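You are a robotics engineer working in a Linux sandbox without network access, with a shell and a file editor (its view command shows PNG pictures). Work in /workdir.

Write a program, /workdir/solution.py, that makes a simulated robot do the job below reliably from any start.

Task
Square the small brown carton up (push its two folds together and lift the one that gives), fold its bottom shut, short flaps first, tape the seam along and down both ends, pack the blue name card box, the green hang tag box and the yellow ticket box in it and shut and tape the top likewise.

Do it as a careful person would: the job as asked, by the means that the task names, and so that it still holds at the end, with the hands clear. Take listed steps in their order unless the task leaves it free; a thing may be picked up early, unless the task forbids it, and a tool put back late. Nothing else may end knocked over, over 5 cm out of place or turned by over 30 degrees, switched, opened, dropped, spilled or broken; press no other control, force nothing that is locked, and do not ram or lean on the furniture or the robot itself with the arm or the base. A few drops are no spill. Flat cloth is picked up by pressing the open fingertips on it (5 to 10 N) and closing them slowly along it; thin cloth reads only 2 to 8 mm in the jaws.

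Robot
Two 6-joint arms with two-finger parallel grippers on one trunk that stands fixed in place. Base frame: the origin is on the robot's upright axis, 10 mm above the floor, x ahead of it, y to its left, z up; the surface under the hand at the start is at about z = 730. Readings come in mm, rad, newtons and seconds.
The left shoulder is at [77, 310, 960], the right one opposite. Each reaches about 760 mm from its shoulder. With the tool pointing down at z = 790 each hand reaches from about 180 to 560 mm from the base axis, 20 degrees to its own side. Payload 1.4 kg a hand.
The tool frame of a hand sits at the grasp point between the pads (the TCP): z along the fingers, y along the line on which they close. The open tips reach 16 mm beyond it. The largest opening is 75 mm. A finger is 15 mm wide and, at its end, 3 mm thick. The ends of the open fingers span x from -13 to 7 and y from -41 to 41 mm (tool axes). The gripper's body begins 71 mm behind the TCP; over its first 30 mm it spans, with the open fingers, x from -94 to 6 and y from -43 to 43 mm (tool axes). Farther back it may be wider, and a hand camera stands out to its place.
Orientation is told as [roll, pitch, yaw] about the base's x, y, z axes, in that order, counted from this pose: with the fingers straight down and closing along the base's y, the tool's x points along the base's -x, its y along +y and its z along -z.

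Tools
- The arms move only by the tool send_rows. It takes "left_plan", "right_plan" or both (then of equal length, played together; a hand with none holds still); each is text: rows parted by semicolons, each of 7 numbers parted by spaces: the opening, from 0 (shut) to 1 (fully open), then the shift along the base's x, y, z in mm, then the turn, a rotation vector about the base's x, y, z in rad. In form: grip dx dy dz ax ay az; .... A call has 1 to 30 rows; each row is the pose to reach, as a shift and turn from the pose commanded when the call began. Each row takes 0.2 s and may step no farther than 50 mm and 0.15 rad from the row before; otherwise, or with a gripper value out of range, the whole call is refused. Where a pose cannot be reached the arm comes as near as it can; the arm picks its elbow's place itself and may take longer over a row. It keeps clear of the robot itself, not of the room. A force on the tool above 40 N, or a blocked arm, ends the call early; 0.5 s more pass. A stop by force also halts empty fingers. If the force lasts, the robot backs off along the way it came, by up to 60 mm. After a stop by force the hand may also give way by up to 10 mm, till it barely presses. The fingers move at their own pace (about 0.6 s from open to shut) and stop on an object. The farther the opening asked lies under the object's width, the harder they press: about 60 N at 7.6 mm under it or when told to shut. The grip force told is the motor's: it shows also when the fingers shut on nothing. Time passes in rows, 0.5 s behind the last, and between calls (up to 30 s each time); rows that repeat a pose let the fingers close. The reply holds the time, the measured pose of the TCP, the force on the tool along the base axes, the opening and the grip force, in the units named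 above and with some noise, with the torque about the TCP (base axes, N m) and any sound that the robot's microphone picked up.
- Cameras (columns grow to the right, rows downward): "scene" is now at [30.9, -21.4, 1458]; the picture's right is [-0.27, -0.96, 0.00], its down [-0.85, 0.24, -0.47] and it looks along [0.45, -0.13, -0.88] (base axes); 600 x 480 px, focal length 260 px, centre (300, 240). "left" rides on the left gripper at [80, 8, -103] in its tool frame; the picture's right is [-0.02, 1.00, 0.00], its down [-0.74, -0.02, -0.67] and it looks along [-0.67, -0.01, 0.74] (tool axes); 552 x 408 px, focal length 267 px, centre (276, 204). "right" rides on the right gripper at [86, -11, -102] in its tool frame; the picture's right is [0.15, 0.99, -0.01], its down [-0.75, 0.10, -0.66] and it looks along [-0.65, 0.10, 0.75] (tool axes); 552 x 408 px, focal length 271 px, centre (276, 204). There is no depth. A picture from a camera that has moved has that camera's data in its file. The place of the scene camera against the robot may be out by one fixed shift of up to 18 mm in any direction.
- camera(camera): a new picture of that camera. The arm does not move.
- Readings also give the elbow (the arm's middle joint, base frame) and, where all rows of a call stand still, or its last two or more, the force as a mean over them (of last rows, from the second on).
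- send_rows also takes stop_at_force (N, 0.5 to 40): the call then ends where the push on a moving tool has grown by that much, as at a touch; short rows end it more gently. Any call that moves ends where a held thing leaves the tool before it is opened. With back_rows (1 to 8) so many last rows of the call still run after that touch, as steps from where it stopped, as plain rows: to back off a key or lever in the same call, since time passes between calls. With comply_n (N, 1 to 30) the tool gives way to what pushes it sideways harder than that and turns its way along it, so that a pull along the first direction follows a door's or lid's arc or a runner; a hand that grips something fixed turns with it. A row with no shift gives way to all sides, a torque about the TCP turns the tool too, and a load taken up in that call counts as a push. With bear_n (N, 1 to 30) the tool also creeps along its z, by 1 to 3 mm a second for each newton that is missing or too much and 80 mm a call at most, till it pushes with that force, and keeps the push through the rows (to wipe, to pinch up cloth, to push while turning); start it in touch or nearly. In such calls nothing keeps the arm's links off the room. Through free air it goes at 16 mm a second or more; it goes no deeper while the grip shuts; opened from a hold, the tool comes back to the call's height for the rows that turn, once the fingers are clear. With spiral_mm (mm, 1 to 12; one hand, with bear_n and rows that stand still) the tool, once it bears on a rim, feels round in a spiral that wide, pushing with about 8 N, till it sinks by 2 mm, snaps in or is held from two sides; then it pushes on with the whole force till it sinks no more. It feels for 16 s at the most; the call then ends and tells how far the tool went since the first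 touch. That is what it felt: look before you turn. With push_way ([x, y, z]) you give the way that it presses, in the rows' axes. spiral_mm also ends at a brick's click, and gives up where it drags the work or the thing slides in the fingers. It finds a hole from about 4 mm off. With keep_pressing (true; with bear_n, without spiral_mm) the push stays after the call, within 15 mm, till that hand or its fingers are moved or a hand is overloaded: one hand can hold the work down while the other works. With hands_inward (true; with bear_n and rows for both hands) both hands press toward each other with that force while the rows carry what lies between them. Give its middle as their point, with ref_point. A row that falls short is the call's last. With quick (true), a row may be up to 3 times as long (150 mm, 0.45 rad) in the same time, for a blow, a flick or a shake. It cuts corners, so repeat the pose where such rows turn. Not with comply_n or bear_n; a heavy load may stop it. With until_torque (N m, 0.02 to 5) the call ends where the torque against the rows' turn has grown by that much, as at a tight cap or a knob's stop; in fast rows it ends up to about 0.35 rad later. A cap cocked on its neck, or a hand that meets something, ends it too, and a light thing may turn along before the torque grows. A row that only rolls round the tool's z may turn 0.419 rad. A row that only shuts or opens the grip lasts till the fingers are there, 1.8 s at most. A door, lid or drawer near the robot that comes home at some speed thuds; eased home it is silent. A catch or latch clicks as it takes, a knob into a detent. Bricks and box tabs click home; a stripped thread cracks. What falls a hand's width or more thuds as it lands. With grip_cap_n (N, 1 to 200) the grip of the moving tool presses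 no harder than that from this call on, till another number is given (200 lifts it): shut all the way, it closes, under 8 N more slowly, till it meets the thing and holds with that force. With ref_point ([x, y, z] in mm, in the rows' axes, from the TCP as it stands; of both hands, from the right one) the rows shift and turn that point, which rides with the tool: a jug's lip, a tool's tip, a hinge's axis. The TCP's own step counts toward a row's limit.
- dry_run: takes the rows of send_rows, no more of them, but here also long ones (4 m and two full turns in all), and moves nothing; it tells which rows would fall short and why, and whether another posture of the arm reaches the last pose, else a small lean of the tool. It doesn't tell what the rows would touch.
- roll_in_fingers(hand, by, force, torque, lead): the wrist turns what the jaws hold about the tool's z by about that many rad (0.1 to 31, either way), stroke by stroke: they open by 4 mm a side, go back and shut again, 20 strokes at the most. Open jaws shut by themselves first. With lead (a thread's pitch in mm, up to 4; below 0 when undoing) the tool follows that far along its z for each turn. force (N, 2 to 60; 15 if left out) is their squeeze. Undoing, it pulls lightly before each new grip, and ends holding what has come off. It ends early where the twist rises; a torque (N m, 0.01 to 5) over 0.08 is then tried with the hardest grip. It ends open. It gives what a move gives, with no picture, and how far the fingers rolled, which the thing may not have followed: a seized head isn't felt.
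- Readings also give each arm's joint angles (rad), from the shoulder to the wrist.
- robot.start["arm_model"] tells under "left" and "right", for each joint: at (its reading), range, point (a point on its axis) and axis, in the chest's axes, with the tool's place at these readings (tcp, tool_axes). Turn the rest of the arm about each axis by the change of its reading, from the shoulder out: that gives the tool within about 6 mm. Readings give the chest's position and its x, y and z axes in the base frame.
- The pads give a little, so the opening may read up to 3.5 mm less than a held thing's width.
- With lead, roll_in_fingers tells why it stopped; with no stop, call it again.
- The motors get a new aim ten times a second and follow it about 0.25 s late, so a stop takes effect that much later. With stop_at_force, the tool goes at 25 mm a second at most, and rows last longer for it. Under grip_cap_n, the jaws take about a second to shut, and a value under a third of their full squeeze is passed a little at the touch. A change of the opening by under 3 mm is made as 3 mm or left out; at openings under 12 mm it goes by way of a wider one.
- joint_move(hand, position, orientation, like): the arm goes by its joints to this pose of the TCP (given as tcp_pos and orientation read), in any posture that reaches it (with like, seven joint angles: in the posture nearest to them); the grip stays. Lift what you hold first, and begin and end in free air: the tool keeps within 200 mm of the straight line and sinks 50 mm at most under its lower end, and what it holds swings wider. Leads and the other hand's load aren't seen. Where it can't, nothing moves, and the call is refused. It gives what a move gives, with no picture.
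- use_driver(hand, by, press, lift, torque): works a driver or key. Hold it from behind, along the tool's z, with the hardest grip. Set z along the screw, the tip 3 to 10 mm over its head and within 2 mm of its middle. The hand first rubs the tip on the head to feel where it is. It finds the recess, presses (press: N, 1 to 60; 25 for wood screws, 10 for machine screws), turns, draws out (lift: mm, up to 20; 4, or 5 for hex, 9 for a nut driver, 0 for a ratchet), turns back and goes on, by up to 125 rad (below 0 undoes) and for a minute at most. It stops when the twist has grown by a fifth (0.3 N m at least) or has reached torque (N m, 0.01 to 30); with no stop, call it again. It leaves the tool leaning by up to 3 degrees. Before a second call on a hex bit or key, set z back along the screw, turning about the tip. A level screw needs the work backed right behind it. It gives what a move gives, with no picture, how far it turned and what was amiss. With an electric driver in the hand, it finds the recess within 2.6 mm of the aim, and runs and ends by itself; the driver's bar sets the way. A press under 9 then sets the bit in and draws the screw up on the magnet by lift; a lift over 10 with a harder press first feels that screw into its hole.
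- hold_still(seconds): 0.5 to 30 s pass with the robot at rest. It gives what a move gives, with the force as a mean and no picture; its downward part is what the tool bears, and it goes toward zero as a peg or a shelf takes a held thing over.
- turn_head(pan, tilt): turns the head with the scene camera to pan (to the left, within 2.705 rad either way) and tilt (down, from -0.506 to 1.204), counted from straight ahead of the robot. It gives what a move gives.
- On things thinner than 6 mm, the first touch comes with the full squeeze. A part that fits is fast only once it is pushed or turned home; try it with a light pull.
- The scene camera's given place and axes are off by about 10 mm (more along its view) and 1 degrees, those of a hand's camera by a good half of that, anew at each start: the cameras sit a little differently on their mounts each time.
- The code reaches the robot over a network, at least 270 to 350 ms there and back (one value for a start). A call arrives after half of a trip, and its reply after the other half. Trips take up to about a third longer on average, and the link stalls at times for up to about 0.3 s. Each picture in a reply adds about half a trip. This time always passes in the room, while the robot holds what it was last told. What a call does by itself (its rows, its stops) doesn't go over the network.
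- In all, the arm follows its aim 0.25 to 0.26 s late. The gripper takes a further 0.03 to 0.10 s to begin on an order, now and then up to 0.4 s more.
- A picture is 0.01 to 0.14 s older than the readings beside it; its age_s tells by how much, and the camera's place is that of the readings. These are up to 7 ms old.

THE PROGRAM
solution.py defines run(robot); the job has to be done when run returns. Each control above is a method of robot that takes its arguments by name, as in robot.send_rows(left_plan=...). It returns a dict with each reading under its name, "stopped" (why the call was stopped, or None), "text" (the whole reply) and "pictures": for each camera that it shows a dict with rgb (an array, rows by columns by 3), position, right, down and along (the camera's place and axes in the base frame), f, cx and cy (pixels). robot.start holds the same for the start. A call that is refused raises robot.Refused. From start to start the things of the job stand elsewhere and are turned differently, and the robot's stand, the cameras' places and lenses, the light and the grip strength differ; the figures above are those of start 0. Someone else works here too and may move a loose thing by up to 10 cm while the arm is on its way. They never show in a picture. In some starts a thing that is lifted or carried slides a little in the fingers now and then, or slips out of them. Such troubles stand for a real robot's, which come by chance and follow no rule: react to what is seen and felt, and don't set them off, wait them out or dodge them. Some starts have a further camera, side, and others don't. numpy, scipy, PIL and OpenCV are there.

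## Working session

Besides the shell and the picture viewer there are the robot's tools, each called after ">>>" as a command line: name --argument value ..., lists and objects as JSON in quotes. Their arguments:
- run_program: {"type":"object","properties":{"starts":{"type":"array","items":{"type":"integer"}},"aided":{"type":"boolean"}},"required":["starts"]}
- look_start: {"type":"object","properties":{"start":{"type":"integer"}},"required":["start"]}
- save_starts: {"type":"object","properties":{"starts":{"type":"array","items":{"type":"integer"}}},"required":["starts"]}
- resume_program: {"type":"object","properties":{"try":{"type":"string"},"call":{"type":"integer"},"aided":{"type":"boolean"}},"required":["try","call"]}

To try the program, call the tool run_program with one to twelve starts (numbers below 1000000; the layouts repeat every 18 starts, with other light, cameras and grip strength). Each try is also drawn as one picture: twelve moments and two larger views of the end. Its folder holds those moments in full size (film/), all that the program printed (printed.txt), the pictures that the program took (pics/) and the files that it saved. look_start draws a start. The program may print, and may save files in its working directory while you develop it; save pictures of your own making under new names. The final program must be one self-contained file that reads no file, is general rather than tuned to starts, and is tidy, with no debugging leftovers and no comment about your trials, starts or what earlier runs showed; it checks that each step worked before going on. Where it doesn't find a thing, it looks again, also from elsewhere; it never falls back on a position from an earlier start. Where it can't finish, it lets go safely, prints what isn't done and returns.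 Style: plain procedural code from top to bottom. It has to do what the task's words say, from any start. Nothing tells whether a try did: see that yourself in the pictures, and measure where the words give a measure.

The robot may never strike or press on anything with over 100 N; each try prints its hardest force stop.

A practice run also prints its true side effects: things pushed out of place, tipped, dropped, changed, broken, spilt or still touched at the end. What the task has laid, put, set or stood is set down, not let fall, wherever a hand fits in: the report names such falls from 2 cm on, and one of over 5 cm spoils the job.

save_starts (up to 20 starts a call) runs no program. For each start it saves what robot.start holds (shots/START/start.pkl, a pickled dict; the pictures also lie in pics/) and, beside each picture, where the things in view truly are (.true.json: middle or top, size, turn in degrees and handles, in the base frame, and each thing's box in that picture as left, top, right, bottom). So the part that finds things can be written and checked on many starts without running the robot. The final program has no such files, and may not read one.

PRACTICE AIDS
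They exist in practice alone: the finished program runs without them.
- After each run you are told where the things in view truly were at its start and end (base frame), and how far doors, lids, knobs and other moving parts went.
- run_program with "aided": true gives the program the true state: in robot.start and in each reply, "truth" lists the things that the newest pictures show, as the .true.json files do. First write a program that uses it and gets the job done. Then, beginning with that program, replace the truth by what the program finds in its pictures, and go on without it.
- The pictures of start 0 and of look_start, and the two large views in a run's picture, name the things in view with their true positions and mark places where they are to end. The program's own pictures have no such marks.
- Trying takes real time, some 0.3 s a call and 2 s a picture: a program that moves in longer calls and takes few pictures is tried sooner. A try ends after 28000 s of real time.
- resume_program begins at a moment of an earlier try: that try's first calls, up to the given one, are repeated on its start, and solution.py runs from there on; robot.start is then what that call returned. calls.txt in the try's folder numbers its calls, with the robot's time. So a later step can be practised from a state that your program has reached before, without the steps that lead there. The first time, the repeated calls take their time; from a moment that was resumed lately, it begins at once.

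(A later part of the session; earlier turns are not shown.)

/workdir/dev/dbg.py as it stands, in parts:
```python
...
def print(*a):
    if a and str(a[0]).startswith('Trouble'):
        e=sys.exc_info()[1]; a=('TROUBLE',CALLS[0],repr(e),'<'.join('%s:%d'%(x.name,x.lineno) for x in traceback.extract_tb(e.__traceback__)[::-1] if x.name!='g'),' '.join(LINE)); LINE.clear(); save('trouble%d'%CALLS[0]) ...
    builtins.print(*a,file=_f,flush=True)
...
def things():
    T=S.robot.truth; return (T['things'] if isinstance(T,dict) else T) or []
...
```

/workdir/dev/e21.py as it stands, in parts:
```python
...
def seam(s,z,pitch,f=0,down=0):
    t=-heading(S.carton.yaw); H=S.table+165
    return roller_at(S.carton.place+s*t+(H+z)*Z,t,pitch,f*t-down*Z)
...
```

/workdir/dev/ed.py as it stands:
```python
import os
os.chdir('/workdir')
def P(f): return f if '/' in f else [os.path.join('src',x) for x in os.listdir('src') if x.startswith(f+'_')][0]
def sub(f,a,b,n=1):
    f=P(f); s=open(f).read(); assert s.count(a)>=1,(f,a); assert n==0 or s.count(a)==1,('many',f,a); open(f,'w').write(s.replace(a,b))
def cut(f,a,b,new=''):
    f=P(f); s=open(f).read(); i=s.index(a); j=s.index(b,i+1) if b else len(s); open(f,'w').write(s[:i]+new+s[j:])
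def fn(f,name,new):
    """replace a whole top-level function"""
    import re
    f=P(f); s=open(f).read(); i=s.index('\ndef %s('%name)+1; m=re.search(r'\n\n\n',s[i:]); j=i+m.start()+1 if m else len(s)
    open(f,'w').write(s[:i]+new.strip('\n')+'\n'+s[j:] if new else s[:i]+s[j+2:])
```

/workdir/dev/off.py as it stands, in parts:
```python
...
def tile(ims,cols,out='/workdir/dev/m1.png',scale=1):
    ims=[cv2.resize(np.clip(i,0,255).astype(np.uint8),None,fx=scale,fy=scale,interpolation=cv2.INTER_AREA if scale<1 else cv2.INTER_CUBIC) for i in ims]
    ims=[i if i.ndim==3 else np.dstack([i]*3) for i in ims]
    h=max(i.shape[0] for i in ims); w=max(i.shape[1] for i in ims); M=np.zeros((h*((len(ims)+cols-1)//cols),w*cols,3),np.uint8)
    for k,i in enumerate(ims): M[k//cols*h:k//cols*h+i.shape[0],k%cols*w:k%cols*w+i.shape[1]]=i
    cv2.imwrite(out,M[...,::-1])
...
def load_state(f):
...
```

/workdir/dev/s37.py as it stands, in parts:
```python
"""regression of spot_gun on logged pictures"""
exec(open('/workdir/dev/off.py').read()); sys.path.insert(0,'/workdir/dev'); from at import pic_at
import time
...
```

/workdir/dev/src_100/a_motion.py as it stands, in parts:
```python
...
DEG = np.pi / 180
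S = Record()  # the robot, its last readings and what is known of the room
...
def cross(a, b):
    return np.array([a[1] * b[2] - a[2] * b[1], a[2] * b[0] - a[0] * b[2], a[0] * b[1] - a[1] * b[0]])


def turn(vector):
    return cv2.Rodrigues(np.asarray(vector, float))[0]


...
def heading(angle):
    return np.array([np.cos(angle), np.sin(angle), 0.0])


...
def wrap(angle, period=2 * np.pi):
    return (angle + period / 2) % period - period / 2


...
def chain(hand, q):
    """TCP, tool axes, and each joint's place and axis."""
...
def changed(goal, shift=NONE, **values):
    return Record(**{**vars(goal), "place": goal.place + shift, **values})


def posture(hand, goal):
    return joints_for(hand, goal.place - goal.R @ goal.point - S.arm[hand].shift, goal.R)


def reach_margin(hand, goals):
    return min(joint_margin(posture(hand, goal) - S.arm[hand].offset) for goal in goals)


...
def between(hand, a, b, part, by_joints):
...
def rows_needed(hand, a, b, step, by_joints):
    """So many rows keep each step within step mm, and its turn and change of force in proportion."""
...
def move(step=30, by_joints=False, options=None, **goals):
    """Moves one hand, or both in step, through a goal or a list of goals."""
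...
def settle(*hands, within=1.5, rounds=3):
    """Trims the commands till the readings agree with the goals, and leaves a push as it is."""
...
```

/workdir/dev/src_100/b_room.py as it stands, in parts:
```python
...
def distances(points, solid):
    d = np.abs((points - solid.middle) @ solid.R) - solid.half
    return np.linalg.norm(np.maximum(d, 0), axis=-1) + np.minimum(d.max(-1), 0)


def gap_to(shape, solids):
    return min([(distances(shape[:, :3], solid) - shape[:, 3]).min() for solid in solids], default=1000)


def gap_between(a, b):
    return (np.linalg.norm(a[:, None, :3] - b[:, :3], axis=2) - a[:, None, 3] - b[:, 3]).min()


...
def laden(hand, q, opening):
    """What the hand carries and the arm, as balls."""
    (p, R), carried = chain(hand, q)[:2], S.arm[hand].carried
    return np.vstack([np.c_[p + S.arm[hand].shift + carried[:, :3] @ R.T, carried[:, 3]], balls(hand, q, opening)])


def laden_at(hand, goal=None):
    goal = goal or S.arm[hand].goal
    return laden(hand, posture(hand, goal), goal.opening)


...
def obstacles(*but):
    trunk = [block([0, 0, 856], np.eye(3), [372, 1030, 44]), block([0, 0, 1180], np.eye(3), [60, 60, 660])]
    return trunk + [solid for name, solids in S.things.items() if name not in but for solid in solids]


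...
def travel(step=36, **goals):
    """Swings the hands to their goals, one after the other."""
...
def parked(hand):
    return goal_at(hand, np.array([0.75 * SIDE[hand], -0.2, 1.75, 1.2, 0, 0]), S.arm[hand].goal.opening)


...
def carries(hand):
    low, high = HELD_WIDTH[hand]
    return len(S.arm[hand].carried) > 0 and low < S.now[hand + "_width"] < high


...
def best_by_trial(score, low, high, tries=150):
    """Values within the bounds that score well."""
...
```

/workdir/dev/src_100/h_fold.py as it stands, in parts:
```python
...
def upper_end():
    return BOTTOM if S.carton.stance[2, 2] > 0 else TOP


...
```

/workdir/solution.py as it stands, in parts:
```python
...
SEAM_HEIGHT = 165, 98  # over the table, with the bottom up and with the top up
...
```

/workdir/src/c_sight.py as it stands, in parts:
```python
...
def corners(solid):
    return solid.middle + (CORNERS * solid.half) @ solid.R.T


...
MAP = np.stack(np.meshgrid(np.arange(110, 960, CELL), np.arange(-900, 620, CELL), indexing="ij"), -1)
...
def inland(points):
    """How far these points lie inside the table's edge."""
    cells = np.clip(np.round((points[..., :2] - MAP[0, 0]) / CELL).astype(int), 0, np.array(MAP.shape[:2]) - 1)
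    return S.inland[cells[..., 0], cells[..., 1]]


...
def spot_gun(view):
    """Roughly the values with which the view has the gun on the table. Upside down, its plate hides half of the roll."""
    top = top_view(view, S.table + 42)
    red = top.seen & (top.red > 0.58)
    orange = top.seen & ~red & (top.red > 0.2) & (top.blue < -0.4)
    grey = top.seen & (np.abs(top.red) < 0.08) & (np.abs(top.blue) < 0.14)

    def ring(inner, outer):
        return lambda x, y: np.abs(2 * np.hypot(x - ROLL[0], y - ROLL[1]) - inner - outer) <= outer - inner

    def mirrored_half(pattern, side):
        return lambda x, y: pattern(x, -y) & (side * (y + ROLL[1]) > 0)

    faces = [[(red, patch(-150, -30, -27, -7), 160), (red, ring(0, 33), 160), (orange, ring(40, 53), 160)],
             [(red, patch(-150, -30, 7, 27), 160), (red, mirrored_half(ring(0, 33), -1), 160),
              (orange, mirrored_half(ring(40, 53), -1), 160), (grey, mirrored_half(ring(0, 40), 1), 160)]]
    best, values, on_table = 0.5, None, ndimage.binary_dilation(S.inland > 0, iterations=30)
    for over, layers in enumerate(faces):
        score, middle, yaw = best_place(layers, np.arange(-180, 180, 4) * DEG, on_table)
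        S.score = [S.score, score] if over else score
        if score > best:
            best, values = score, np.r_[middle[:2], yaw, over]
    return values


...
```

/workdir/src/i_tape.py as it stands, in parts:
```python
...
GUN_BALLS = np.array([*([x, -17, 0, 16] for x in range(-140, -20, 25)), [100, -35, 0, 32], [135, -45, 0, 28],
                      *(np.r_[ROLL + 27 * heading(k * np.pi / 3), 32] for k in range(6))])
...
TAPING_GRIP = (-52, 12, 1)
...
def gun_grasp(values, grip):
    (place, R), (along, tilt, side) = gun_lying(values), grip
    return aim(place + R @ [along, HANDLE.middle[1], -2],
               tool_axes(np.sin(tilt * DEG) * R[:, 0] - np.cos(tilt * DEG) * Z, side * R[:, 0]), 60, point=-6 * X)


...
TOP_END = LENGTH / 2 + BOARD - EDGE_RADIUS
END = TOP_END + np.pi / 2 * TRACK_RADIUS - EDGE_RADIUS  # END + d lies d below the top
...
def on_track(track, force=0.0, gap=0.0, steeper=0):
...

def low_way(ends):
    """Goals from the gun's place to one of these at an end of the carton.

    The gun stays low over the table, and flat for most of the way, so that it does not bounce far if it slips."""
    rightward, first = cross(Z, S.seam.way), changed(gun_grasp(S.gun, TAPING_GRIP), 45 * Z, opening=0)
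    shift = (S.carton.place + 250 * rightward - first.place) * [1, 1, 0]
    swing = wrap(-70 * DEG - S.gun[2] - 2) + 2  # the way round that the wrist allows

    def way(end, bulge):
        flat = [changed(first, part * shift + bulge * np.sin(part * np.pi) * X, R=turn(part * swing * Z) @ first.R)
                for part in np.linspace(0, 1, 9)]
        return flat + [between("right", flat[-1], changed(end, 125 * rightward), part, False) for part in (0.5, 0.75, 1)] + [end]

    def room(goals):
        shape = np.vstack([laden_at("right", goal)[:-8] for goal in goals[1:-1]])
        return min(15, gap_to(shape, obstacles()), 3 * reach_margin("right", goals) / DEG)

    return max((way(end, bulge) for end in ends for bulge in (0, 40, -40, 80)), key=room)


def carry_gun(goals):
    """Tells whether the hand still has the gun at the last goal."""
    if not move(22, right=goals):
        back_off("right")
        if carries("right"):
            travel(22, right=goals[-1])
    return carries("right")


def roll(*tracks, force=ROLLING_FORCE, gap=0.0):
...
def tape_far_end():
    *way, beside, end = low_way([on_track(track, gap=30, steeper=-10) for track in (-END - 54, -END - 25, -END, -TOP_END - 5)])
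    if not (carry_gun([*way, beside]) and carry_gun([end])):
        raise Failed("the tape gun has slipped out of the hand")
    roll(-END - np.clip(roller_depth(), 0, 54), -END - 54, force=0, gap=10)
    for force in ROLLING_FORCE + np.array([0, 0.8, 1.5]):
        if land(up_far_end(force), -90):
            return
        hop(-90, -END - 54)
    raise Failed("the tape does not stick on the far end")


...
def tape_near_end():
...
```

```bash
cd /workdir && python3 - <<'E'
exec(open('/workdir/dev/ed.py').read())
sub('c','''        S.score = [S.score, score] if over else score
        if score > best:
''','''        if score > best + 0.12 * over:
''')
E
cat > dev/s36.py <<'E'
"""gun carry paths"""
exec(open('/workdir/dev/off.py').read())
def test(goals,start):
    last=start; G=[]
    for g in goals:
        n=rows_needed('right',last,g,22,False); G+=[between('right',last,g,(i+1)/n,False) for i in range(n)]; last=g
    qs=[posture('right',g) for g in G]
    n=len(GUN_BALLS); sh=[laden('right',q,20) for q in qs]; mid=np.array([s[7:n].mean(0) for s in sh])[:,:3]; low=np.array([(s[:n,2]-s[:n,3]).min() for s in sh])-S.table
    up=np.array([(chain('right',q)[1]@S.held.axes)[2,2]<0.7 for q in qs]); d=np.r_[0,np.linalg.norm(np.diff(mid,axis=0),axis=1)]
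    return 'r%3d m%3.0f len%4.0f up%4.0f low%3.0f..%3.0f x%4.0f leaf%4.0f cart%3.0f left%3.0f trunk%3.0f tab%3.0f'%(len(G),reach_margin('right',G)/DEG,d.sum(),d[up].sum(),low.min(),low.max(),mid[:,0].max(),min(gap_to(s[:-8],S.things['leaflet']) for s in sh),min(gap_to(s[:-8],S.things['carton']) for s in sh),min(gap_between(s,laden_at('left')) for s in sh),min(gap_to(s[:-8],obstacles()[:2]) for s in sh),min((s[n:,2]-s[n:,3]).min() for s in sh)-S.table)
seen=set()
for f in sorted(glob.glob('/workdir/runs/099_*/state_held*.pkl')+glob.glob('/workdir/runs/100_*/state_held*.pkl')+glob.glob('/workdir/runs/095_*/state_held*.pkl'))[::-1]:
    n=int(f.split('start')[1].split('/')[0]); k=(n%18,f[-6:])
    if k in seen: continue
    seen.add(k)
    load_state(f); way=-heading(wrap(S.carton.yaw,np.pi)); S.seam=Record(top=S.carton.place+(S.table+SEAM_HEIGHT[upper_end()]-1)*Z,way=way)
    far=[on_track(track, gap=30, steeper=-10) for track in (-END - 54, -END - 25, -END, -TOP_END - 5)]; near=on_track(END+45,gap=25,steeper=22); home=S.arm['right'].goal
    w=low_way(far); a=test(w,home); S.arm['left'].goal=parked('left')
    print('L%-2d'%(n%18),f[-6:-4].strip('d').ljust(2),[g is w[-1] for g in far].index(True),a,'|',test(low_way([near])[::-1],near))
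E
time python3 dev/s36.py | sort
```

```text
L0  7  0 r 93 m 14 len 899 up 235 low 44.. 89 x 600 leaf   8 cart 12 left 56 trunk  2 tab 58 | r 87 m 14 len 936 up 248 low 44.. 99 x 530 leaf   8 cart -1 left223 trunk  2 tab 58
L1  14 0 r 92 m 11 len 795 up 221 low 23.. 56 x 608 leaf 135 cart 13 left 58 trunk 38 tab 58 | r 89 m  3 len 842 up 241 low 33.. 44 x 558 leaf 139 cart  6 left203 trunk 30 tab 58
L1  7  0 r 93 m  8 len 818 up 235 low 42.. 90 x 616 leaf 141 cart 11 left 53 trunk 51 tab 58 | r 86 m  8 len 857 up 248 low 42.. 99 x 554 leaf 141 cart  3 left225 trunk 51 tab 58
L10 14 0 r 54 m 13 len 532 up 203 low 21.. 56 x 556 leaf  37 cart 13 left 55 trunk 20 tab 58 | r 53 m  2 len 609 up 242 low 31.. 45 x 467 leaf 202 cart  7 left234 trunk-20 tab 58
L10 7  0 r 47 m 13 len 565 up 222 low 44.. 89 x 571 leaf  39 cart 10 left 51 trunk 60 tab 58 | r 41 m 12 len 626 up 250 low 44.. 99 x 471 leaf 199 cart -3 left225 trunk  1 tab 58
L11 14 0 r 92 m 15 len 757 up 223 low 23.. 54 x 619 leaf  72 cart 11 left 59 trunk 38 tab 58 | r 88 m  7 len 801 up 241 low 32.. 43 x 469 leaf  72 cart  7 left211 trunk 38 tab 58
L11 7  0 r 94 m 15 len 777 up 235 low 43.. 90 x 609 leaf  72 cart 11 left 53 trunk 38 tab 58 | r 86 m 15 len 816 up 248 low 43.. 99 x 468 leaf  72 cart -1 left224 trunk 38 tab 58
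L12 14 1 r 92 m 15 len 792 up 226 low 43.. 56 x 611 leaf  22 cart 12 left 61 trunk 26 tab 58 | r 89 m  4 len 826 up 240 low 32.. 44 x 468 leaf  93 cart  8 left203 trunk 26 tab 58
L12 7  0 r 95 m 14 len 808 up 238 low 43.. 89 x 599 leaf  37 cart 11 left 59 trunk 27 tab 58 | r 89 m 14 len 841 up 247 low 43.. 98 x 474 leaf  92 cart -1 left227 trunk 27 tab 58
L13 7  0 r 95 m 12 len 814 up 235 low 41.. 90 x 604 leaf  26 cart 13 left 57 trunk 16 tab 58 | r 87 m 12 len 854 up 249 low 41.. 99 x 460 leaf  57 cart  2 left223 trunk 16 tab 58
L14 14 0 r 52 m 13 len 692 up 225 low 24.. 56 x 620 leaf 113 cart 12 left 59 trunk174 tab 58 | r 50 m  9 len 730 up 239 low 33.. 44 x 553 leaf 144 cart  7 left219 trunk 53 tab 58
L14 7  0 r 55 m 13 len 695 up 237 low 40.. 90 x 607 leaf 141 cart 11 left 52 trunk159 tab 58 | r 49 m 14 len 732 up 249 low 40..100 x 556 leaf 141 cart -1 left230 trunk 52 tab 58
L15 14 0 r 92 m 13 len 824 up 222 low 22.. 54 x 627 leaf 118 cart 14 left 57 trunk 37 tab 58 | r 88 m  7 len 870 up 241 low 32.. 43 x 473 leaf 132 cart  5 left209 trunk 37 tab 58
L15 7  0 r 93 m 14 len 840 up 235 low 41.. 90 x 608 leaf 134 cart  7 left 53 trunk 31 tab 58 | r 86 m 14 len 881 up 249 low 41..100 x 461 leaf 134 cart -5 left212 trunk 31 tab 58
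L16 14 0 r 92 m  9 len 831 up 222 low 21.. 58 x 614 leaf  56 cart 10 left 68 trunk 21 tab 58 | r 88 m  7 len 877 up 240 low 30.. 48 x 602 leaf  56 cart  8 left218 trunk 21 tab 58
L16 7  0 r 86 m 13 len 854 up 233 low 40.. 89 x 610 leaf  63 cart 12 left 53 trunk 15 tab 58 | r 77 m 13 len 898 up 250 low 40.. 99 x 584 leaf  63 cart -1 left220 trunk 15 tab 58
L17 14 0 r 92 m 10 len 748 up 219 low 22.. 58 x 605 leaf -27 cart  6 left 67 trunk 42 tab 58 | r 88 m  5 len 798 up 241 low 31.. 47 x 490 leaf -27 cart 10 left192 trunk 27 tab 58
L17 7  0 r 94 m 13 len 827 up 235 low 44.. 90 x 603 leaf -15 cart  9 left 52 trunk 19 tab 58 | r 87 m 16 len 864 up 247 low 44.. 99 x 483 leaf -15 cart -3 left223 trunk 19 tab 58
L2  14 3 r 51 m 14 len 713 up 227 low 43..118 x 560 leaf  26 cart 25 left 54 trunk144 tab 58 | r 48 m  9 len 735 up 243 low 33.. 44 x 492 leaf  85 cart  5 left155 trunk 39 tab 58
L2  7  2 r 53 m 14 len 725 up 252 low 40..154 x 564 leaf  32 cart 14 left 45 trunk155 tab 58 | r 47 m 14 len 725 up 248 low 40.. 99 x 492 leaf  79 cart -1 left198 trunk 32 tab 58
L3  14 0 r 52 m 15 len 637 up 222 low 23.. 54 x 615 leaf  66 cart 10 left 56 trunk148 tab 58 | r 47 m  7 len 682 up 241 low 33.. 43 x 584 leaf 116 cart  8 left189 trunk 40 tab 58
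L3  7  0 r 53 m 14 len 641 up 235 low 41.. 90 x 611 leaf  93 cart 13 left 56 trunk150 tab 58 | r 46 m 15 len 682 up 249 low 41..100 x 585 leaf 117 cart  1 left215 trunk 50 tab 58
L4  14 1 r 91 m 12 len 763 up 220 low 42.. 54 x 609 leaf  12 cart 17 left 56 trunk 23 tab 58 | r 89 m 11 len 807 up 244 low 32.. 43 x 439 leaf  81 cart  6 left139 trunk 23 tab 58
L4  7  0 r 93 m 11 len 755 up 234 low 42.. 90 x 592 leaf  32 cart 12 left 62 trunk 24 tab 58 | r 87 m 11 len 796 up 249 low 42.. 99 x 444 leaf  79 cart  2 left203 trunk 24 tab 58
L5  7  0 r 55 m 13 len 632 up 236 low 42.. 90 x 609 leaf 108 cart 13 left 56 trunk156 tab 58 | r 48 m 15 len 670 up 248 low 42.. 99 x 480 leaf 219 cart  1 left230 trunk 50 tab 58
L6  14 2 r 90 m  7 len 821 up 223 low 44.. 86 x 584 leaf  20 cart 19 left 55 trunk 34 tab 58 | r 88 m  7 len 855 up 244 low 30.. 45 x 441 leaf  86 cart  3 left140 trunk 30 tab 58
L6  7  0 r 84 m 11 len 777 up 237 low 42.. 89 x 594 leaf   8 cart 13 left 61 trunk 15 tab 58 | r 78 m 12 len 814 up 248 low 42.. 98 x 459 leaf 113 cart  1 left195 trunk 15 tab 58
L7  14 0 r 93 m 11 len 843 up 225 low 23.. 53 x 615 leaf  92 cart  9 left 67 trunk 25 tab 58 | r 88 m  8 len 883 up 240 low 32.. 42 x 505 leaf  92 cart  8 left220 trunk 25 tab 58
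L7  7  0 r 96 m  9 len 866 up 238 low 43.. 89 x 598 leaf  92 cart 10 left 56 trunk 20 tab 58 | r 89 m  9 len 900 up 248 low 43.. 98 x 507 leaf  92 cart -2 left229 trunk 20 tab 58
L9  14 0 r 92 m  4 len 842 up 222 low 23.. 54 x 617 leaf  82 cart 13 left 58 trunk 35 tab 58 | r 88 m  4 len 888 up 241 low 32.. 42 x 461 leaf  92 cart  4 left202 trunk 35 tab 58
L9  7  0 r 95 m  3 len 831 up 230 low 42.. 90 x 623 leaf  88 cart 11 left 54 trunk 28 tab 58 | r 86 m  3 len 880 up 249 low 42..100 x 455 leaf  98 cart -4 left235 trunk 28 tab 58
real	0m9.372s
user	0m9.336s
sys	0m0.093s
```

```bash
cd /workdir && cat > dev/s38.py <<'E'
"""draws the gun's way from above"""
exec(open('/workdir/dev/off.py').read())
def rows(goals,last):
    G=[]
    for g in goals:
        n=rows_needed('right',last,g,22,False); G+=[between('right',last,g,(i+1)/n,False) for i in range(n)]; last=g
    return G
def P(p): return (int((300-p[1])*0.5),int((950-p[0])*0.5))
ims=[]
for a in sys.argv[1:]:
    load_state(glob.glob('/workdir/runs/'+a.replace(':','/state_held')+'.pkl')[-1]); way=-heading(wrap(S.carton.yaw,np.pi)); S.seam=Record(top=S.carton.place+(S.table+SEAM_HEIGHT[upper_end()]-1)*Z,way=way)
    far=[on_track(track, gap=30, steeper=-10) for track in (-END - 54, -END - 25, -END, -TOP_END - 5)]
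    im=np.full((450,570,3),255,np.uint8)
    for c in np.argwhere((S.inland>0)&(S.inland<4)): cv2.circle(im,P(MAP[tuple(c)]),1,(0,160,0),-1)
    for s in obstacles(): cv2.polylines(im,[cv2.convexHull(np.array([P(p) for p in corners(s)]))],True,(0,0,0))
    G=rows(low_way(far),S.arm['right'].goal)
    for g in G[::5]:
        sh=laden_at('right',g); cv2.polylines(im,[np.array([P(sh[0]),P(sh[4]),P(sh[6])])],False,(255,0,0)); cv2.circle(im,P(sh[7:13].mean(0)),26,(255,160,0))
    for g in G:
        for b in laden_at('right',g)[:-8]:
            if gap_to(b[None],obstacles())<8: cv2.circle(im,P(b),int(b[3]/2),(0,0,255))
    ims.append(im)
tile(ims,3)
E
python3 dev/s38.py '095_start71:7' '100_start90:7' '100_start96:7' '099_start76:14' '100_start99:7' '099_start85:7'
```

```text
(no output)
```

View /workdir/dev/m1.png

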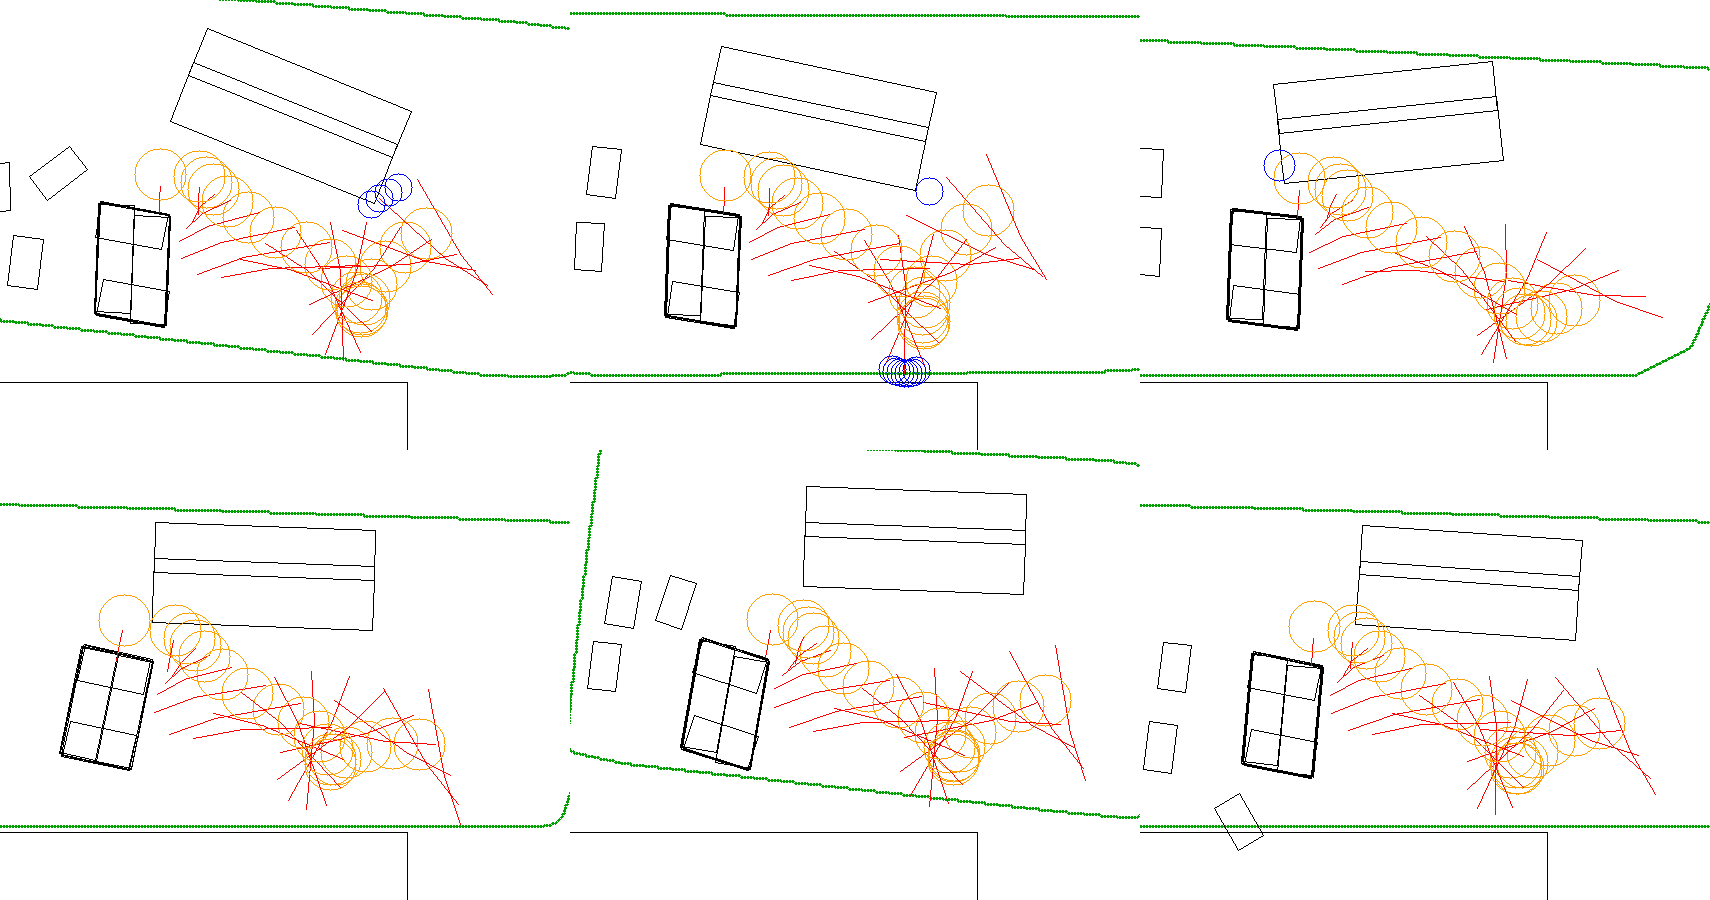

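```bash
cd /workdir && python3 - <<'E'
exec(open('/workdir/dev/ed.py').read())
fn('i','low_way','''
def low_way(ends):
    """Goals from the gun's place to one of these at an end of the carton.

    The gun stays low over the table, and flat for most of the way, so that it does not bounce far if it slips."""
    rightward, first = cross(Z, S.seam.way), changed(gun_grasp(S.gun, TAPING_GRIP), 45 * Z, opening=0)
    shift = (S.carton.place + 250 * rightward - first.place) * [1, 1, 0]
    swing = wrap(-70 * DEG - S.gun[2] - 2) + 2  # the way round that the wrist allows

    def flat_way(bulge, wave):
        return [changed(first, part * shift + (bulge * np.sin(part * np.pi) + wave * np.sin(2 * part * np.pi)) * X,
                        R=turn(part * swing * Z) @ first.R) for part in np.linspace(0, 1, 13)]

    def last_leg(end):
        return [between("right", flat[-1], changed(end, 125 * rightward), part, False) for part in (0.5, 0.75, 1)] + [end]

    def room(goals):
        shapes = np.array([laden_at("right", goal)[:-8] for goal in goals[:-1]])
        gaps = [gap_to(np.vstack(shapes), obstacles()), 3 * reach_margin("right", goals) / DEG,
                8 + inland(shapes[:, :len(GUN_BALLS)].mean(1)).min() / 8]
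        return -np.linalg.norm(np.minimum(np.array(gaps) - 20, 0))

    flat = max((flat_way(bulge, wave) for wave in (0, -30, -60) for bulge in (0, 30, -30, 60, -60)), key=room)
    return flat + max(map(last_leg, ends), key=room)
''')
E
python3 dev/s36.py | sort | cut -c1-200; python3 dev/s38.py '095_start71:7' '095_start71:14' '100_start90:7'
```

```text
L0  7  0 r 97 m 14 len 889 up 235 low 44.. 89 x 600 leaf  18 cart 12 left 56 trunk 22 tab 58 | r 91 m 14 len 927 up 248 low 44.. 99 x 530 leaf  18 cart -1 left223 trunk 22 tab 58
L1  14 0 r 96 m  8 len 760 up 221 low 23.. 56 x 608 leaf 135 cart 13 left 58 trunk 83 tab 58 | r 93 m  3 len 808 up 241 low 33.. 44 x 558 leaf 142 cart  6 left203 trunk 30 tab 58
L1  7  0 r 97 m 14 len 826 up 235 low 42.. 90 x 616 leaf 147 cart 11 left 53 trunk 68 tab 58 | r 90 m 14 len 865 up 248 low 42.. 99 x 554 leaf 147 cart  3 left225 trunk 54 tab 58
L10 14 0 r 50 m 13 len 532 up 203 low 21.. 56 x 556 leaf  37 cart 13 left 55 trunk 20 tab 58 | r 49 m  2 len 609 up 242 low 31.. 45 x 467 leaf 202 cart  7 left234 trunk-20 tab 58
L10 7  0 r 51 m 13 len 565 up 222 low 44.. 89 x 571 leaf  39 cart 10 left 51 trunk 60 tab 58 | r 45 m 12 len 626 up 250 low 44.. 99 x 471 leaf 199 cart -3 left225 trunk  1 tab 58
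L11 14 0 r 96 m 15 len 770 up 223 low 23.. 54 x 619 leaf  73 cart 11 left 59 trunk 29 tab 58 | r 92 m  7 len 814 up 241 low 32.. 43 x 469 leaf  73 cart  7 left211 trunk 29 tab 58
L11 7  0 r 98 m 15 len 790 up 235 low 43.. 90 x 609 leaf  72 cart 11 left 53 trunk 29 tab 58 | r 90 m 15 len 829 up 248 low 43.. 99 x 468 leaf  72 cart -1 left224 trunk 29 tab 58
L12 14 1 r 96 m 11 len 770 up 226 low 43.. 56 x 611 leaf  22 cart 12 left 61 trunk 44 tab 58 | r 93 m  4 len 804 up 240 low 32.. 44 x 468 leaf  75 cart  8 left203 trunk 39 tab 58
L12 7  0 r 99 m  9 len 786 up 238 low 43.. 89 x 599 leaf  37 cart 11 left 59 trunk 45 tab 58 | r 93 m  9 len 818 up 247 low 43.. 98 x 474 leaf  73 cart -1 left227 trunk 44 tab 58
L13 7  0 r 99 m  7 len 791 up 235 low 41.. 90 x 604 leaf  26 cart 13 left 57 trunk 34 tab 58 | r 91 m  7 len 831 up 249 low 41.. 99 x 460 leaf  55 cart  2 left223 trunk 34 tab 58
L14 14 0 r 60 m 13 len 692 up 225 low 24.. 56 x 620 leaf 113 cart 12 left 59 trunk174 tab 58 | r 58 m  9 len 730 up 239 low 33.. 44 x 553 leaf 144 cart  7 left219 trunk 53 tab 58
L14 7  0 r 63 m 13 len 695 up 237 low 40.. 90 x 607 leaf 141 cart 11 left 52 trunk159 tab 58 | r 57 m 14 len 732 up 249 low 40..100 x 556 leaf 141 cart -1 left230 trunk 52 tab 58
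L15 14 0 r 96 m 13 len 835 up 222 low 22.. 54 x 627 leaf 118 cart 14 left 57 trunk 28 tab 58 | r 92 m  7 len 881 up 241 low 32.. 43 x 473 leaf 133 cart  5 left209 trunk 28 tab 58
L15 7  0 r 97 m 14 len 852 up 235 low 41.. 90 x 608 leaf 135 cart  7 left 53 trunk 23 tab 58 | r 90 m 14 len 893 up 249 low 41..100 x 461 leaf 135 cart -5 left212 trunk 23 tab 58
L16 14 0 r 96 m  9 len 817 up 222 low 21.. 58 x 614 leaf  57 cart 10 left 68 trunk 49 tab 58 | r 92 m  7 len 862 up 240 low 30.. 48 x 602 leaf  57 cart  8 left218 trunk 41 tab 58
L16 7  0 r 86 m  6 len 798 up 233 low 40.. 89 x 610 leaf  63 cart 12 left 53 trunk 69 tab 58 | r 77 m  6 len 841 up 250 low 40.. 99 x 584 leaf  63 cart -1 left220 trunk 48 tab 58
L17 14 0 r 96 m 19 len 862 up 219 low 22.. 58 x 605 leaf  -1 cart  6 left 67 trunk 28 tab 58 | r 92 m  5 len 912 up 241 low 31.. 47 x 490 leaf  -1 cart 10 left192 trunk 27 tab 58
L17 7  0 r 98 m 13 len 901 up 235 low 44.. 90 x 603 leaf   2 cart  9 left 52 trunk 36 tab 58 | r 91 m 17 len 939 up 247 low 44.. 99 x 483 leaf   2 cart -3 left223 trunk 36 tab 58
L2  14 3 r 59 m 14 len 713 up 227 low 43..118 x 560 leaf  26 cart 25 left 54 trunk144 tab 58 | r 56 m  9 len 735 up 243 low 33.. 44 x 492 leaf  85 cart  5 left155 trunk 39 tab 58
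L2  7  2 r 49 m 14 len 725 up 252 low 40..154 x 564 leaf  32 cart 14 left 45 trunk155 tab 58 | r 43 m 14 len 725 up 248 low 40.. 99 x 492 leaf  79 cart -1 left198 trunk 32 tab 58
L3  14 0 r 48 m 15 len 637 up 222 low 23.. 54 x 615 leaf  66 cart 10 left 56 trunk148 tab 58 | r 43 m  7 len 682 up 241 low 33.. 43 x 584 leaf 116 cart  8 left189 trunk 40 tab 58
L3  7  0 r 49 m 14 len 641 up 235 low 41.. 90 x 611 leaf  93 cart 13 left 56 trunk150 tab 58 | r 42 m 15 len 682 up 249 low 41..100 x 585 leaf 117 cart  1 left215 trunk 50 tab 58
L4  14 1 r 95 m 12 len 807 up 220 low 42.. 54 x 609 leaf  12 cart 17 left 56 trunk 22 tab 58 | r 93 m 11 len 851 up 244 low 32.. 43 x 439 leaf  78 cart  6 left139 trunk 22 tab 58
L4  7  0 r 97 m 12 len 795 up 234 low 42.. 90 x 592 leaf  32 cart 12 left 62 trunk 22 tab 58 | r 91 m 12 len 836 up 249 low 42.. 99 x 444 leaf  75 cart  2 left203 trunk 22 tab 58
L5  7  0 r 51 m 13 len 632 up 236 low 42.. 90 x 609 leaf 108 cart 13 left 56 trunk156 tab 58 | r 44 m 15 len 670 up 248 low 42.. 99 x 480 leaf 219 cart  1 left230 trunk 50 tab 58
L6  14 2 r 94 m  7 len 847 up 223 low 44.. 86 x 584 leaf  20 cart 19 left 55 trunk 37 tab 58 | r 92 m  7 len 881 up 244 low 30.. 45 x 441 leaf  79 cart  3 left140 trunk 30 tab 58
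L6  7  0 r 84 m 11 len 762 up 237 low 42.. 89 x 594 leaf   8 cart 13 left 61 trunk 33 tab 58 | r 78 m 12 len 799 up 248 low 42.. 98 x 459 leaf  97 cart  1 left195 trunk 33 tab 58
L7  14 0 r 97 m 11 len 843 up 225 low 23.. 53 x 615 leaf  92 cart  9 left 67 trunk 25 tab 58 | r 92 m  8 len 883 up 240 low 32.. 42 x 505 leaf  92 cart  8 left220 trunk 25 tab 58
L7  7  0 r100 m  9 len 866 up 238 low 43.. 89 x 598 leaf  92 cart 10 left 56 trunk 20 tab 58 | r 93 m  9 len 900 up 248 low 43.. 98 x 507 leaf  92 cart -2 left229 trunk 20 tab 58
L9  14 0 r 96 m  7 len 852 up 222 low 23.. 54 x 617 leaf  82 cart 13 left 58 trunk 26 tab 58 | r 92 m  4 len 899 up 241 low 32.. 42 x 461 leaf  93 cart  4 left202 trunk 26 tab 58
L9  7  0 r 99 m 11 len 856 up 230 low 42.. 90 x 623 leaf  88 cart 11 left 54 trunk 36 tab 58 | r 90 m 11 len 904 up 249 low 42..100 x 455 leaf 104 cart -4 left235 trunk 36 tab 58
```

```bash
cd /workdir && python3 - <<'E'
exec(open('/workdir/dev/off.py').read())
for a in ('099_start82/state_held14','099_start82/state_held7'):
    load_state('/workdir/runs/'+a+'.pkl'); way=-heading(wrap(S.carton.yaw,np.pi)); S.seam=Record(top=S.carton.place+(S.table+SEAM_HEIGHT[upper_end()]-1)*Z,way=way)
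    print(S.carton.place,way,S.table)
    near=on_track(END+45,gap=25,steeper=22)
    for g in [on_track(END+30),on_track(END+45),on_track(END+45,6,6,22)]+low_way([near])[::-1][:6]:
        sh=laden_at('right',g)[:-8]; d=distances(sh[:,:3],obstacles()[0])-sh[:,3]; i=d.argmin(); print(g.place,'%.0f'%d[i],i-13,sh[i], '%.0f'%gap_to(sh,S.things['carton']))
E
grep -h " cut " runs/100_*/out.txt | cut -c1-150 | head -8; grep -n "def cut_tape" -A12 dev/src_100/i_tape.py | tail -5; grep -n "def tape_seam" -A22 dev/src_100/i_tape.py | tail -9;  grep -n "def tape_far_end" -A12 dev/src_100/i_tape.py
```

```text
[396.47 -87.98   0.  ] [-0.88  0.47 -0.  ] 737.0863024929993
[285.92 -28.56 804.09] 14 -2 [224.49   2.57 903.71  32.  ] -15
[285.92 -28.56 789.09] 9 19 [163.64 -91.87 904.52  18.  ] -15
[284.87 -27.99 789.09] 33 19 [ 205.66 -114.46  925.23   18.  ] -17
[263.9  -16.72 789.09] 29 19 [ 184.7  -103.19  925.23   18.  ] 7
[ 204.72 -126.82  789.09] -20 -1 [ 196.38 -124.29  884.32   32.  ] 38
[ 231.74 -220.48  794.59] 13 -8 [ 230.93 -204.16  834.33   32.  ] 69
[ 258.76 -314.14  800.09] 40 -2 [ 258.19 -226.63  883.81   32.  ] 85
[ 278.1  -308.18  809.09] 20 14 [ 229.37 -238.63  877.53   23.  ] 93
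[ 290.72 -317.27  809.09] 34 14 [ 243.25 -246.85  877.53   23.  ] 94
[399.03 -52.7    0.  ] [-0.94  0.33 -0.  ] 737.0863024929993
[280.44 -11.65 871.09] 47 -8 [258.68  -6.13 908.5   32.  ] -15
[280.44 -11.65 856.09] 44 -8 [260.42  -6.73 894.54  32.  ] -16
[279.3  -11.26 856.09] 59 -8 [274.31 -11.54 899.43  32.  ] -18
[256.81  -3.47 856.09] 37 -8 [251.82  -3.75 899.43  32.  ] 6
[ 215.92 -121.6   856.09] 1 -8 [ 210.93 -121.88  899.43   32.  ] 33
[ 249.93 -211.76  844.84] 31 -8 [ 248.42 -195.88  885.45   32.  ] 65
[ 283.94 -301.92  833.59] 67 -8 [ 284.77 -272.02  865.35   32.  ] 73
[ 317.26 -288.95  809.09] 60 14 [ 268.53 -219.4   877.53   23.  ] 72
[ 326.93 -299.64  809.09] 71 14 [ 279.51 -229.18  877.53   23.  ] 79
  cut 324 114,-27 114,-32 114,-36 114,-40R | C[442 -49 859] y0 t90 bb=90 fb=90 lb=90 sh=87 [10 1 -6]
  cut 638 127,-32 127,-37 127,-41R | C[448 114 790] y-5 t90 bt=90 ft=90 lt=90 rt=90 sh=87 [11 1 -8]
  cut 311 127,-31 127,-34 127,-39 127,-43R | C[411 -42 849] y1 t90 bb=90 fb=90 lb=90 sh=87 [-3 -3 -3]
  cut 614 126,-33 126,-37 126,-43R | C[433 118 780] y-5 t90 bt=90 ft=90 lt=90 rt=90 sh=87 [-2 -3 -2]
  cut 370 126,-26R 126,-32 126,-37 126,-41 126,-46R | bb=90 fb=90 lb=90 sh=88 [12 -0 -8]
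  cut 349 122,-28 122,-35 122,-39 122,-42 122,-45 122,-49 122,-54 | C[420 -66 865] y-2 t90 bb=90 fb=90 lb=90 sh=87 [-1 2 1]
  cut 320 121,-28 121,-34 120,-38R | C[425 -42 858] y-3 t90 bb=90 fb=90 lb=90 sh=87 [4 -1 -4]
  cut 632 127,-30 127,-40R | C[452 113 789] y-6 t90 bt=90 ft=90 lt=90 rt=90 sh=87 [5 -1 -6]
251-    raise Failed("the tape is not cut")
252-
253-
254-def tape_far_end():
255-    travel(22, right=on_track(-TOP_END - 5, gap=35, steeper=-6))
299-    tape_near_end()
300-    move(15, right=on_track(END - 8, gap=50, steeper=20))
301-    move(12, left=[steady, changed(steady, 60 * Z)])
302-    park("left")
303-    keep_carton(carton_with(S.carton, taped={*S.carton.taped, upper_end()}, shear=np.pi / 2))
304-
305-
306-def taped_share():
307-    """The share of the seam on which the scene camera sees tape."""
254:def tape_far_end():
255-    travel(22, right=on_track(-TOP_END - 5, gap=35, steeper=-6))
256-    roll(-END, -END - 54, force=0, gap=10)
257-    for force in ROLLING_FORCE + np.array([0, 0.8, 1.5]):
258-        if land(up_far_end(force), -90):
259-            return
260-        hop(-90, -END - 54)
261-    raise Failed("the tape does not stick on the far end")
262-
263-
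264-def tape_top(*tracks):
265-    for force in ROLLING_FORCE + np.array([0, 1.5, 3]):
266-        heard = roll(*tracks[1:], force=force)
```

```bash
cd /workdir && grep -H "held thing left" runs/0[5-9]*/out.txt runs/100*/out.txt | grep -i "right" | sed -E 's#runs/([0-9]+)_start([0-9]+)/out.txt:NOTE#\1_\2#' | cut -c1-110; grep -h "^GUN" runs/0[5-9]*/out.txt runs/100*/out.txt | wc -l
```

```text
064_22 470 stopped in row 4 (right hand): the held thing left the tool; the commanded pose is now the measured
068_36 191 pick_gun<shut_and_tape ['stopped in row 6 (right hand): the held thing left the tool; the commanded
079_56 210 pick_gun<take_gun ['stopped in row 7 (right hand): the held thing left the tool; '] [-14 38 90 45 -
079_57 111 raise_fold<square_up ['stopped in row 14 (right hand): the held thing left the tool; '] [-20 50 99 
079_59 262 travel<tape_far_end ['stopped in row 16 (right hand): the held thing left the tool; '] [3 29 86 32 
079_62 81 raise_fold<square_up ['stopped in row 20 (right hand): the held thing left the tool; '] [3 21 109 40
095_54 212 take_up<pick_gun ['stopped in row 6 (right hand): the held thing left the tool; '] [-44 54 62 57 14
095_66 352 travel<tape_far_end ['heard: thud', 'stopped in row 8 (right hand): the held thing left the tool; '
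095_70 701 set_down<put_gun ['stopped in row 8 (right hand): the held thing left the tool; '] [-33 64 51 35 42
099_76 653 travel<set_down ['heard: thud', 'stopped in row 2 (right hand): the held thing left the tool; '] [-
099_77 280 travel<tape_far_end ['stopped in row 19 (right hand): the held thing left the tool; '] [7 27 84 29 
099_88 212 take_up<pick_gun ['stopped in row 6 (right hand): the held thing left the tool; '] [-34 60 46 44 42
099_88 711 settle<set_down ['stopped in row 1 (right hand): the held thing left the tool; '] [-33 62 46 46 42 
100_104 598 travel<tape_far_end ['stopped in row 10 (right hand): the held thing left the tool; '] [-6 41 58 5
100_95 352 travel<set_down ['heard: thud', 'stopped in row 25 (right hand): the held thing left the tool; '] [
100_96 298 set_down<put_gun ['stopped in row 3 (right hand): the held thing left the tool; '] [-58 62 48 78 9 
100_97 323 take_up<pick_gun ['stopped in row 7 (right hand): the held thing left the tool; '] [-48 60 43 71 16
100_97 988 travel<tape_far_end ['heard: thud', 'stopped in row 8 (right hand): the held thing left the tool; '
153
```

```bash
cd /workdir && python3 - <<'E'
exec(open('/workdir/dev/ed.py').read())
fn('i','low_way','''
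def low_way(ends):
    """Goals from the gun's place to one of these at an end of the carton.

    The gun stays low over the table, and flat for most of the way, so that it does not bounce far if it falls."""
    rightward, first = cross(Z, S.seam.way), changed(gun_grasp(S.gun, TAPING_GRIP), 45 * Z, opening=0)
    shift = (S.carton.place - 250 * Y - first.place) * [1, 1, 0]
    swing = wrap(-70 * DEG - S.gun[2] - 2) + 2  # the way round that the wrist allows

    def flat_way(bends):
        return [changed(first, part * shift + np.r_[bends.reshape(2, 2) @ np.sin(part * np.pi * np.array([1, 2])), 0],
                        R=turn(part * swing * Z) @ first.R) for part in np.linspace(0, 1, 13)]

    def last_leg(end, ahead):
        beside = changed(end, 125 * rightward + ahead * X)
        return ([between("right", flat[-1], beside, part, False) for part in (0.5, 0.75)]
                + [between("right", beside, end, part, False) for part in (0, 0.5, 1)])

    def room(goals):
        shapes = np.array([laden_at("right", goal)[:-8] for goal in goals[:-1]])
        gaps = [gap_to(np.vstack(shapes), obstacles("carton")), gap_to(np.vstack(shapes), S.things["carton"]) + 8,
                3 * reach_margin("right", goals) / DEG, 8 + inland(shapes[:, :len(GUN_BALLS)].mean(1)).min() / 8]
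        return -np.linalg.norm(np.minimum(np.array(gaps) - 25, 0))

    flat = flat_way(best_by_trial(lambda bends: room(flat_way(bends)) - bends @ bends / 2000, [-80] * 4, [80] * 4, 40))
    return flat + max((last_leg(end, ahead) for end in ends for ahead in (0, 20, 40)), key=room)
''')
sub('i','''    *way, beside, end = low_way([on_track(track, gap=30, steeper=-10) for track in (-END - 54, -END - 25, -END, -TOP_END - 5)])
    if not (carry_gun([*way, beside]) and carry_gun([end])):
''','''    way = low_way([on_track(track, gap=30, steeper=-10) for track in (-END - 54, -END - 25, -END, -TOP_END - 5)])
    if not (carry_gun(way[:-2]) and carry_gun(way[-2:])):
''')
sub('i','''            travel(22, right=goals[-1])
    return carries("right")
''','''            travel(22, right=goals[-1])
    settle("right", within=5, rounds=1)
    return carries("right")
''')
sub('i','''    tape_near_end()
    move(12, left=[steady''','''    tape_near_end()
    move(15, right=on_track(END - 8, gap=50, steeper=20))
    move(12, left=[steady''')
sub('dev/s36.py','near=on_track(END+45,gap=25,steeper=22)','near=on_track(END-8,gap=50,steeper=20)')
E
time python3 dev/s36.py | sort | cut -c1-200 | sed 's/tab 58//g'
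```

```text
Traceback (most recent call last):
  File "/workdir/dev/s36.py", line 19, in <module>
    print('L%-2d'%(n%18),f[-6:-4].strip('d').ljust(2),[g is w[-1] for g in far].index(True),a,'|',test(low_way([near])[::-1],near))
                                                      ~~~~~~~~~~~~~~~~~~~~~~~~~~~~~~~^^^^^^
ValueError: True is not in list

real	0m1.512s
user	0m1.649s
sys	0m0.056s
```

```bash
cd /workdir && sed -i 's/\[g is w\[-1\] for g in far\]/[np.allclose(g.place,w[-1].place) for g in far]/' dev/s36.py && time python3 dev/s36.py | sort | cut -c1-200 | sed -E 's/tab 58//g; s/len +[0-9]+ up +[0-9]+ //g; s/ x +[0-9]+//g'
```

```text
L0  7  0 r 97 m 14 low 44.. 89 leaf  10 cart 12 left 59 trunk 40  | r 92 m 14 low 44..186 leaf  10 cart 25 left193 trunk 40 
L1  14 0 r 96 m  8 low 23.. 56 leaf 135 cart 13 left 72 trunk 75  | r 90 m  8 low 43..120 leaf 135 cart 29 left184 trunk 56 
L1  7  0 r 98 m  8 low 42.. 90 leaf 139 cart 11 left 62 trunk 86  | r 92 m  8 low 42..186 leaf 139 cart 26 left194 trunk 86 
L10 14 0 r 50 m 12 low 21.. 56 leaf  37 cart 13 left 98 trunk139  | r 46 m 12 low 44..118 leaf 196 cart 28 left206 trunk 27 
L10 7  0 r 50 m 13 low 44.. 89 leaf  39 cart 10 left 78 trunk141  | r 42 m 13 low 44..186 leaf 169 cart 24 left191 trunk 49 
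L11 14 0 r 96 m 15 low 23.. 54 leaf  74 cart 13 left 71 trunk 26  | r 90 m 15 low 42..119 leaf  74 cart 41 left188 trunk 26 
L11 7  0 r 97 m 15 low 43.. 90 leaf  74 cart 11 left 57 trunk 26  | r 91 m 15 low 43..186 leaf  74 cart 36 left195 trunk 26 
L12 14 2 r 96 m 17 low 43.. 87 leaf  32 cart 18 left 65 trunk 27  | r 90 m 17 low 43..119 leaf  85 cart 31 left186 trunk 27 
L12 7  0 r 98 m 14 low 43.. 89 leaf  37 cart 11 left 58 trunk 25  | r 92 m 17 low 43..185 leaf  93 cart 25 left199 trunk 25 
L13 7  0 r 98 m 14 low 41.. 90 leaf  26 cart 13 left 63 trunk 28  | r 92 m 14 low 41..186 leaf  57 cart 26 left196 trunk 28 
L14 14 0 r 61 m 13 low 24.. 56 leaf  94 cart 12 left 65 trunk181  | r 55 m 13 low 43..120 leaf 144 cart 40 left197 trunk 64 
L14 7  0 r 56 m 13 low 40.. 90 leaf 141 cart 11 left 55 trunk168  | r 51 m 14 low 40..187 leaf 141 cart 37 left203 trunk 80 
L15 14 0 r 96 m 13 low 22.. 54 leaf 101 cart 14 left 70 trunk 29  | r 90 m 13 low 42..119 leaf 136 cart 27 left188 trunk 29 
L15 7  0 r 98 m 14 low 41.. 90 leaf 136 cart  7 left 59 trunk 24  | r 92 m 14 low 41..187 leaf 136 cart 25 left180 trunk 24 
L16 14 0 r 97 m  8 low 21.. 58 leaf  54 cart 11 left 82 trunk 63  | r 90 m  8 low 46..117 leaf  54 cart 41 left194 trunk 53 
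L16 7  0 r 86 m  8 low 40.. 89 leaf  63 cart 12 left 63 trunk 67  | r 77 m  8 low 40..186 leaf  63 cart 36 left192 trunk 67 
L17 14 0 r 96 m 17 low 22.. 58 leaf -15 cart  9 left 88 trunk 37  | r 89 m 17 len1064 up 271 low 45..118 leaf -15 cart 42 left172 trunk 37 
L17 7  0 r 98 m 13 low 44.. 90 leaf -17 cart  9 left 55 trunk 47  | r 91 m 17 len1096 up 274 low 44..186 leaf -17 cart 35 left193 trunk 47 
L2  14 3 r 59 m 14 low 43..118 leaf  26 cart 25 left 61 trunk178  | r 54 m 14 low 43..120 leaf  54 cart 29 left135 trunk 65 
L2  7  2 r 54 m 14 low 40..154 leaf  32 cart 14 left 43 trunk145  | r 49 m 14 low 40..186 leaf  85 cart 25 left170 trunk 61 
L3  14 0 r 48 m 15 low 23.. 54 leaf  64 cart 12 left 71 trunk177  | r 42 m 15 low 42..120 leaf 113 cart 30 left169 trunk 63 
L3  7  0 r 50 m 14 low 41.. 90 leaf  93 cart 13 left 63 trunk171  | r 44 m 15 low 41..187 leaf 116 cart 26 left184 trunk 79 
L4  14 2 r 95 m 11 low 42.. 87 leaf  40 cart 21 left 68 trunk 26  | r 90 m 11 low 42..119 leaf  68 cart 28 left119 trunk 26 
L4  7  0 r 97 m 11 low 42.. 90 leaf  32 cart 12 left 70 trunk 26  | r 92 m 11 low 42..186 leaf  72 cart 26 left173 trunk 26 
L5  7  0 r 50 m 13 low 42.. 90 leaf 108 cart 13 left 60 trunk168  | r 45 m 15 low 42..186 leaf 208 cart 25 left202 trunk 79 
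L6  14 3 r 95 m  7 low 44..116 leaf  61 cart 21 left 62 trunk 23  | r 90 m  7 low 44..117 leaf  84 cart 25 left121 trunk 23 
L6  7  1 r 84 m 11 low 42..118 leaf  21 cart 16 left 60 trunk 25  | r 80 m 11 low 42..185 leaf  96 cart 25 left166 trunk 25 
L7  14 0 r 97 m 12 low 23.. 53 leaf  92 cart 12 left 76 trunk 46  | r 90 m 12 low 41..119 leaf  92 cart 41 left195 trunk 46 
L7  7  0 r 98 m  9 low 43.. 89 leaf  89 cart 10 left 57 trunk 40  | r 93 m  9 low 43..185 leaf  89 cart 35 left206 trunk 40 
L9  14 0 r 96 m  9 low 23.. 54 leaf  66 cart 13 left 71 trunk 49  | r 89 m  9 low 41..119 leaf  93 cart 40 left182 trunk 49 
L9  7  0 r 98 m  8 low 42.. 90 leaf  88 cart 11 left 69 trunk 44  | r 90 m  8 len1011 up 287 low 42..187 leaf  98 cart 34 left202 trunk 44 
real	1m4.440s
user	1m3.541s
sys	0m0.080s
```

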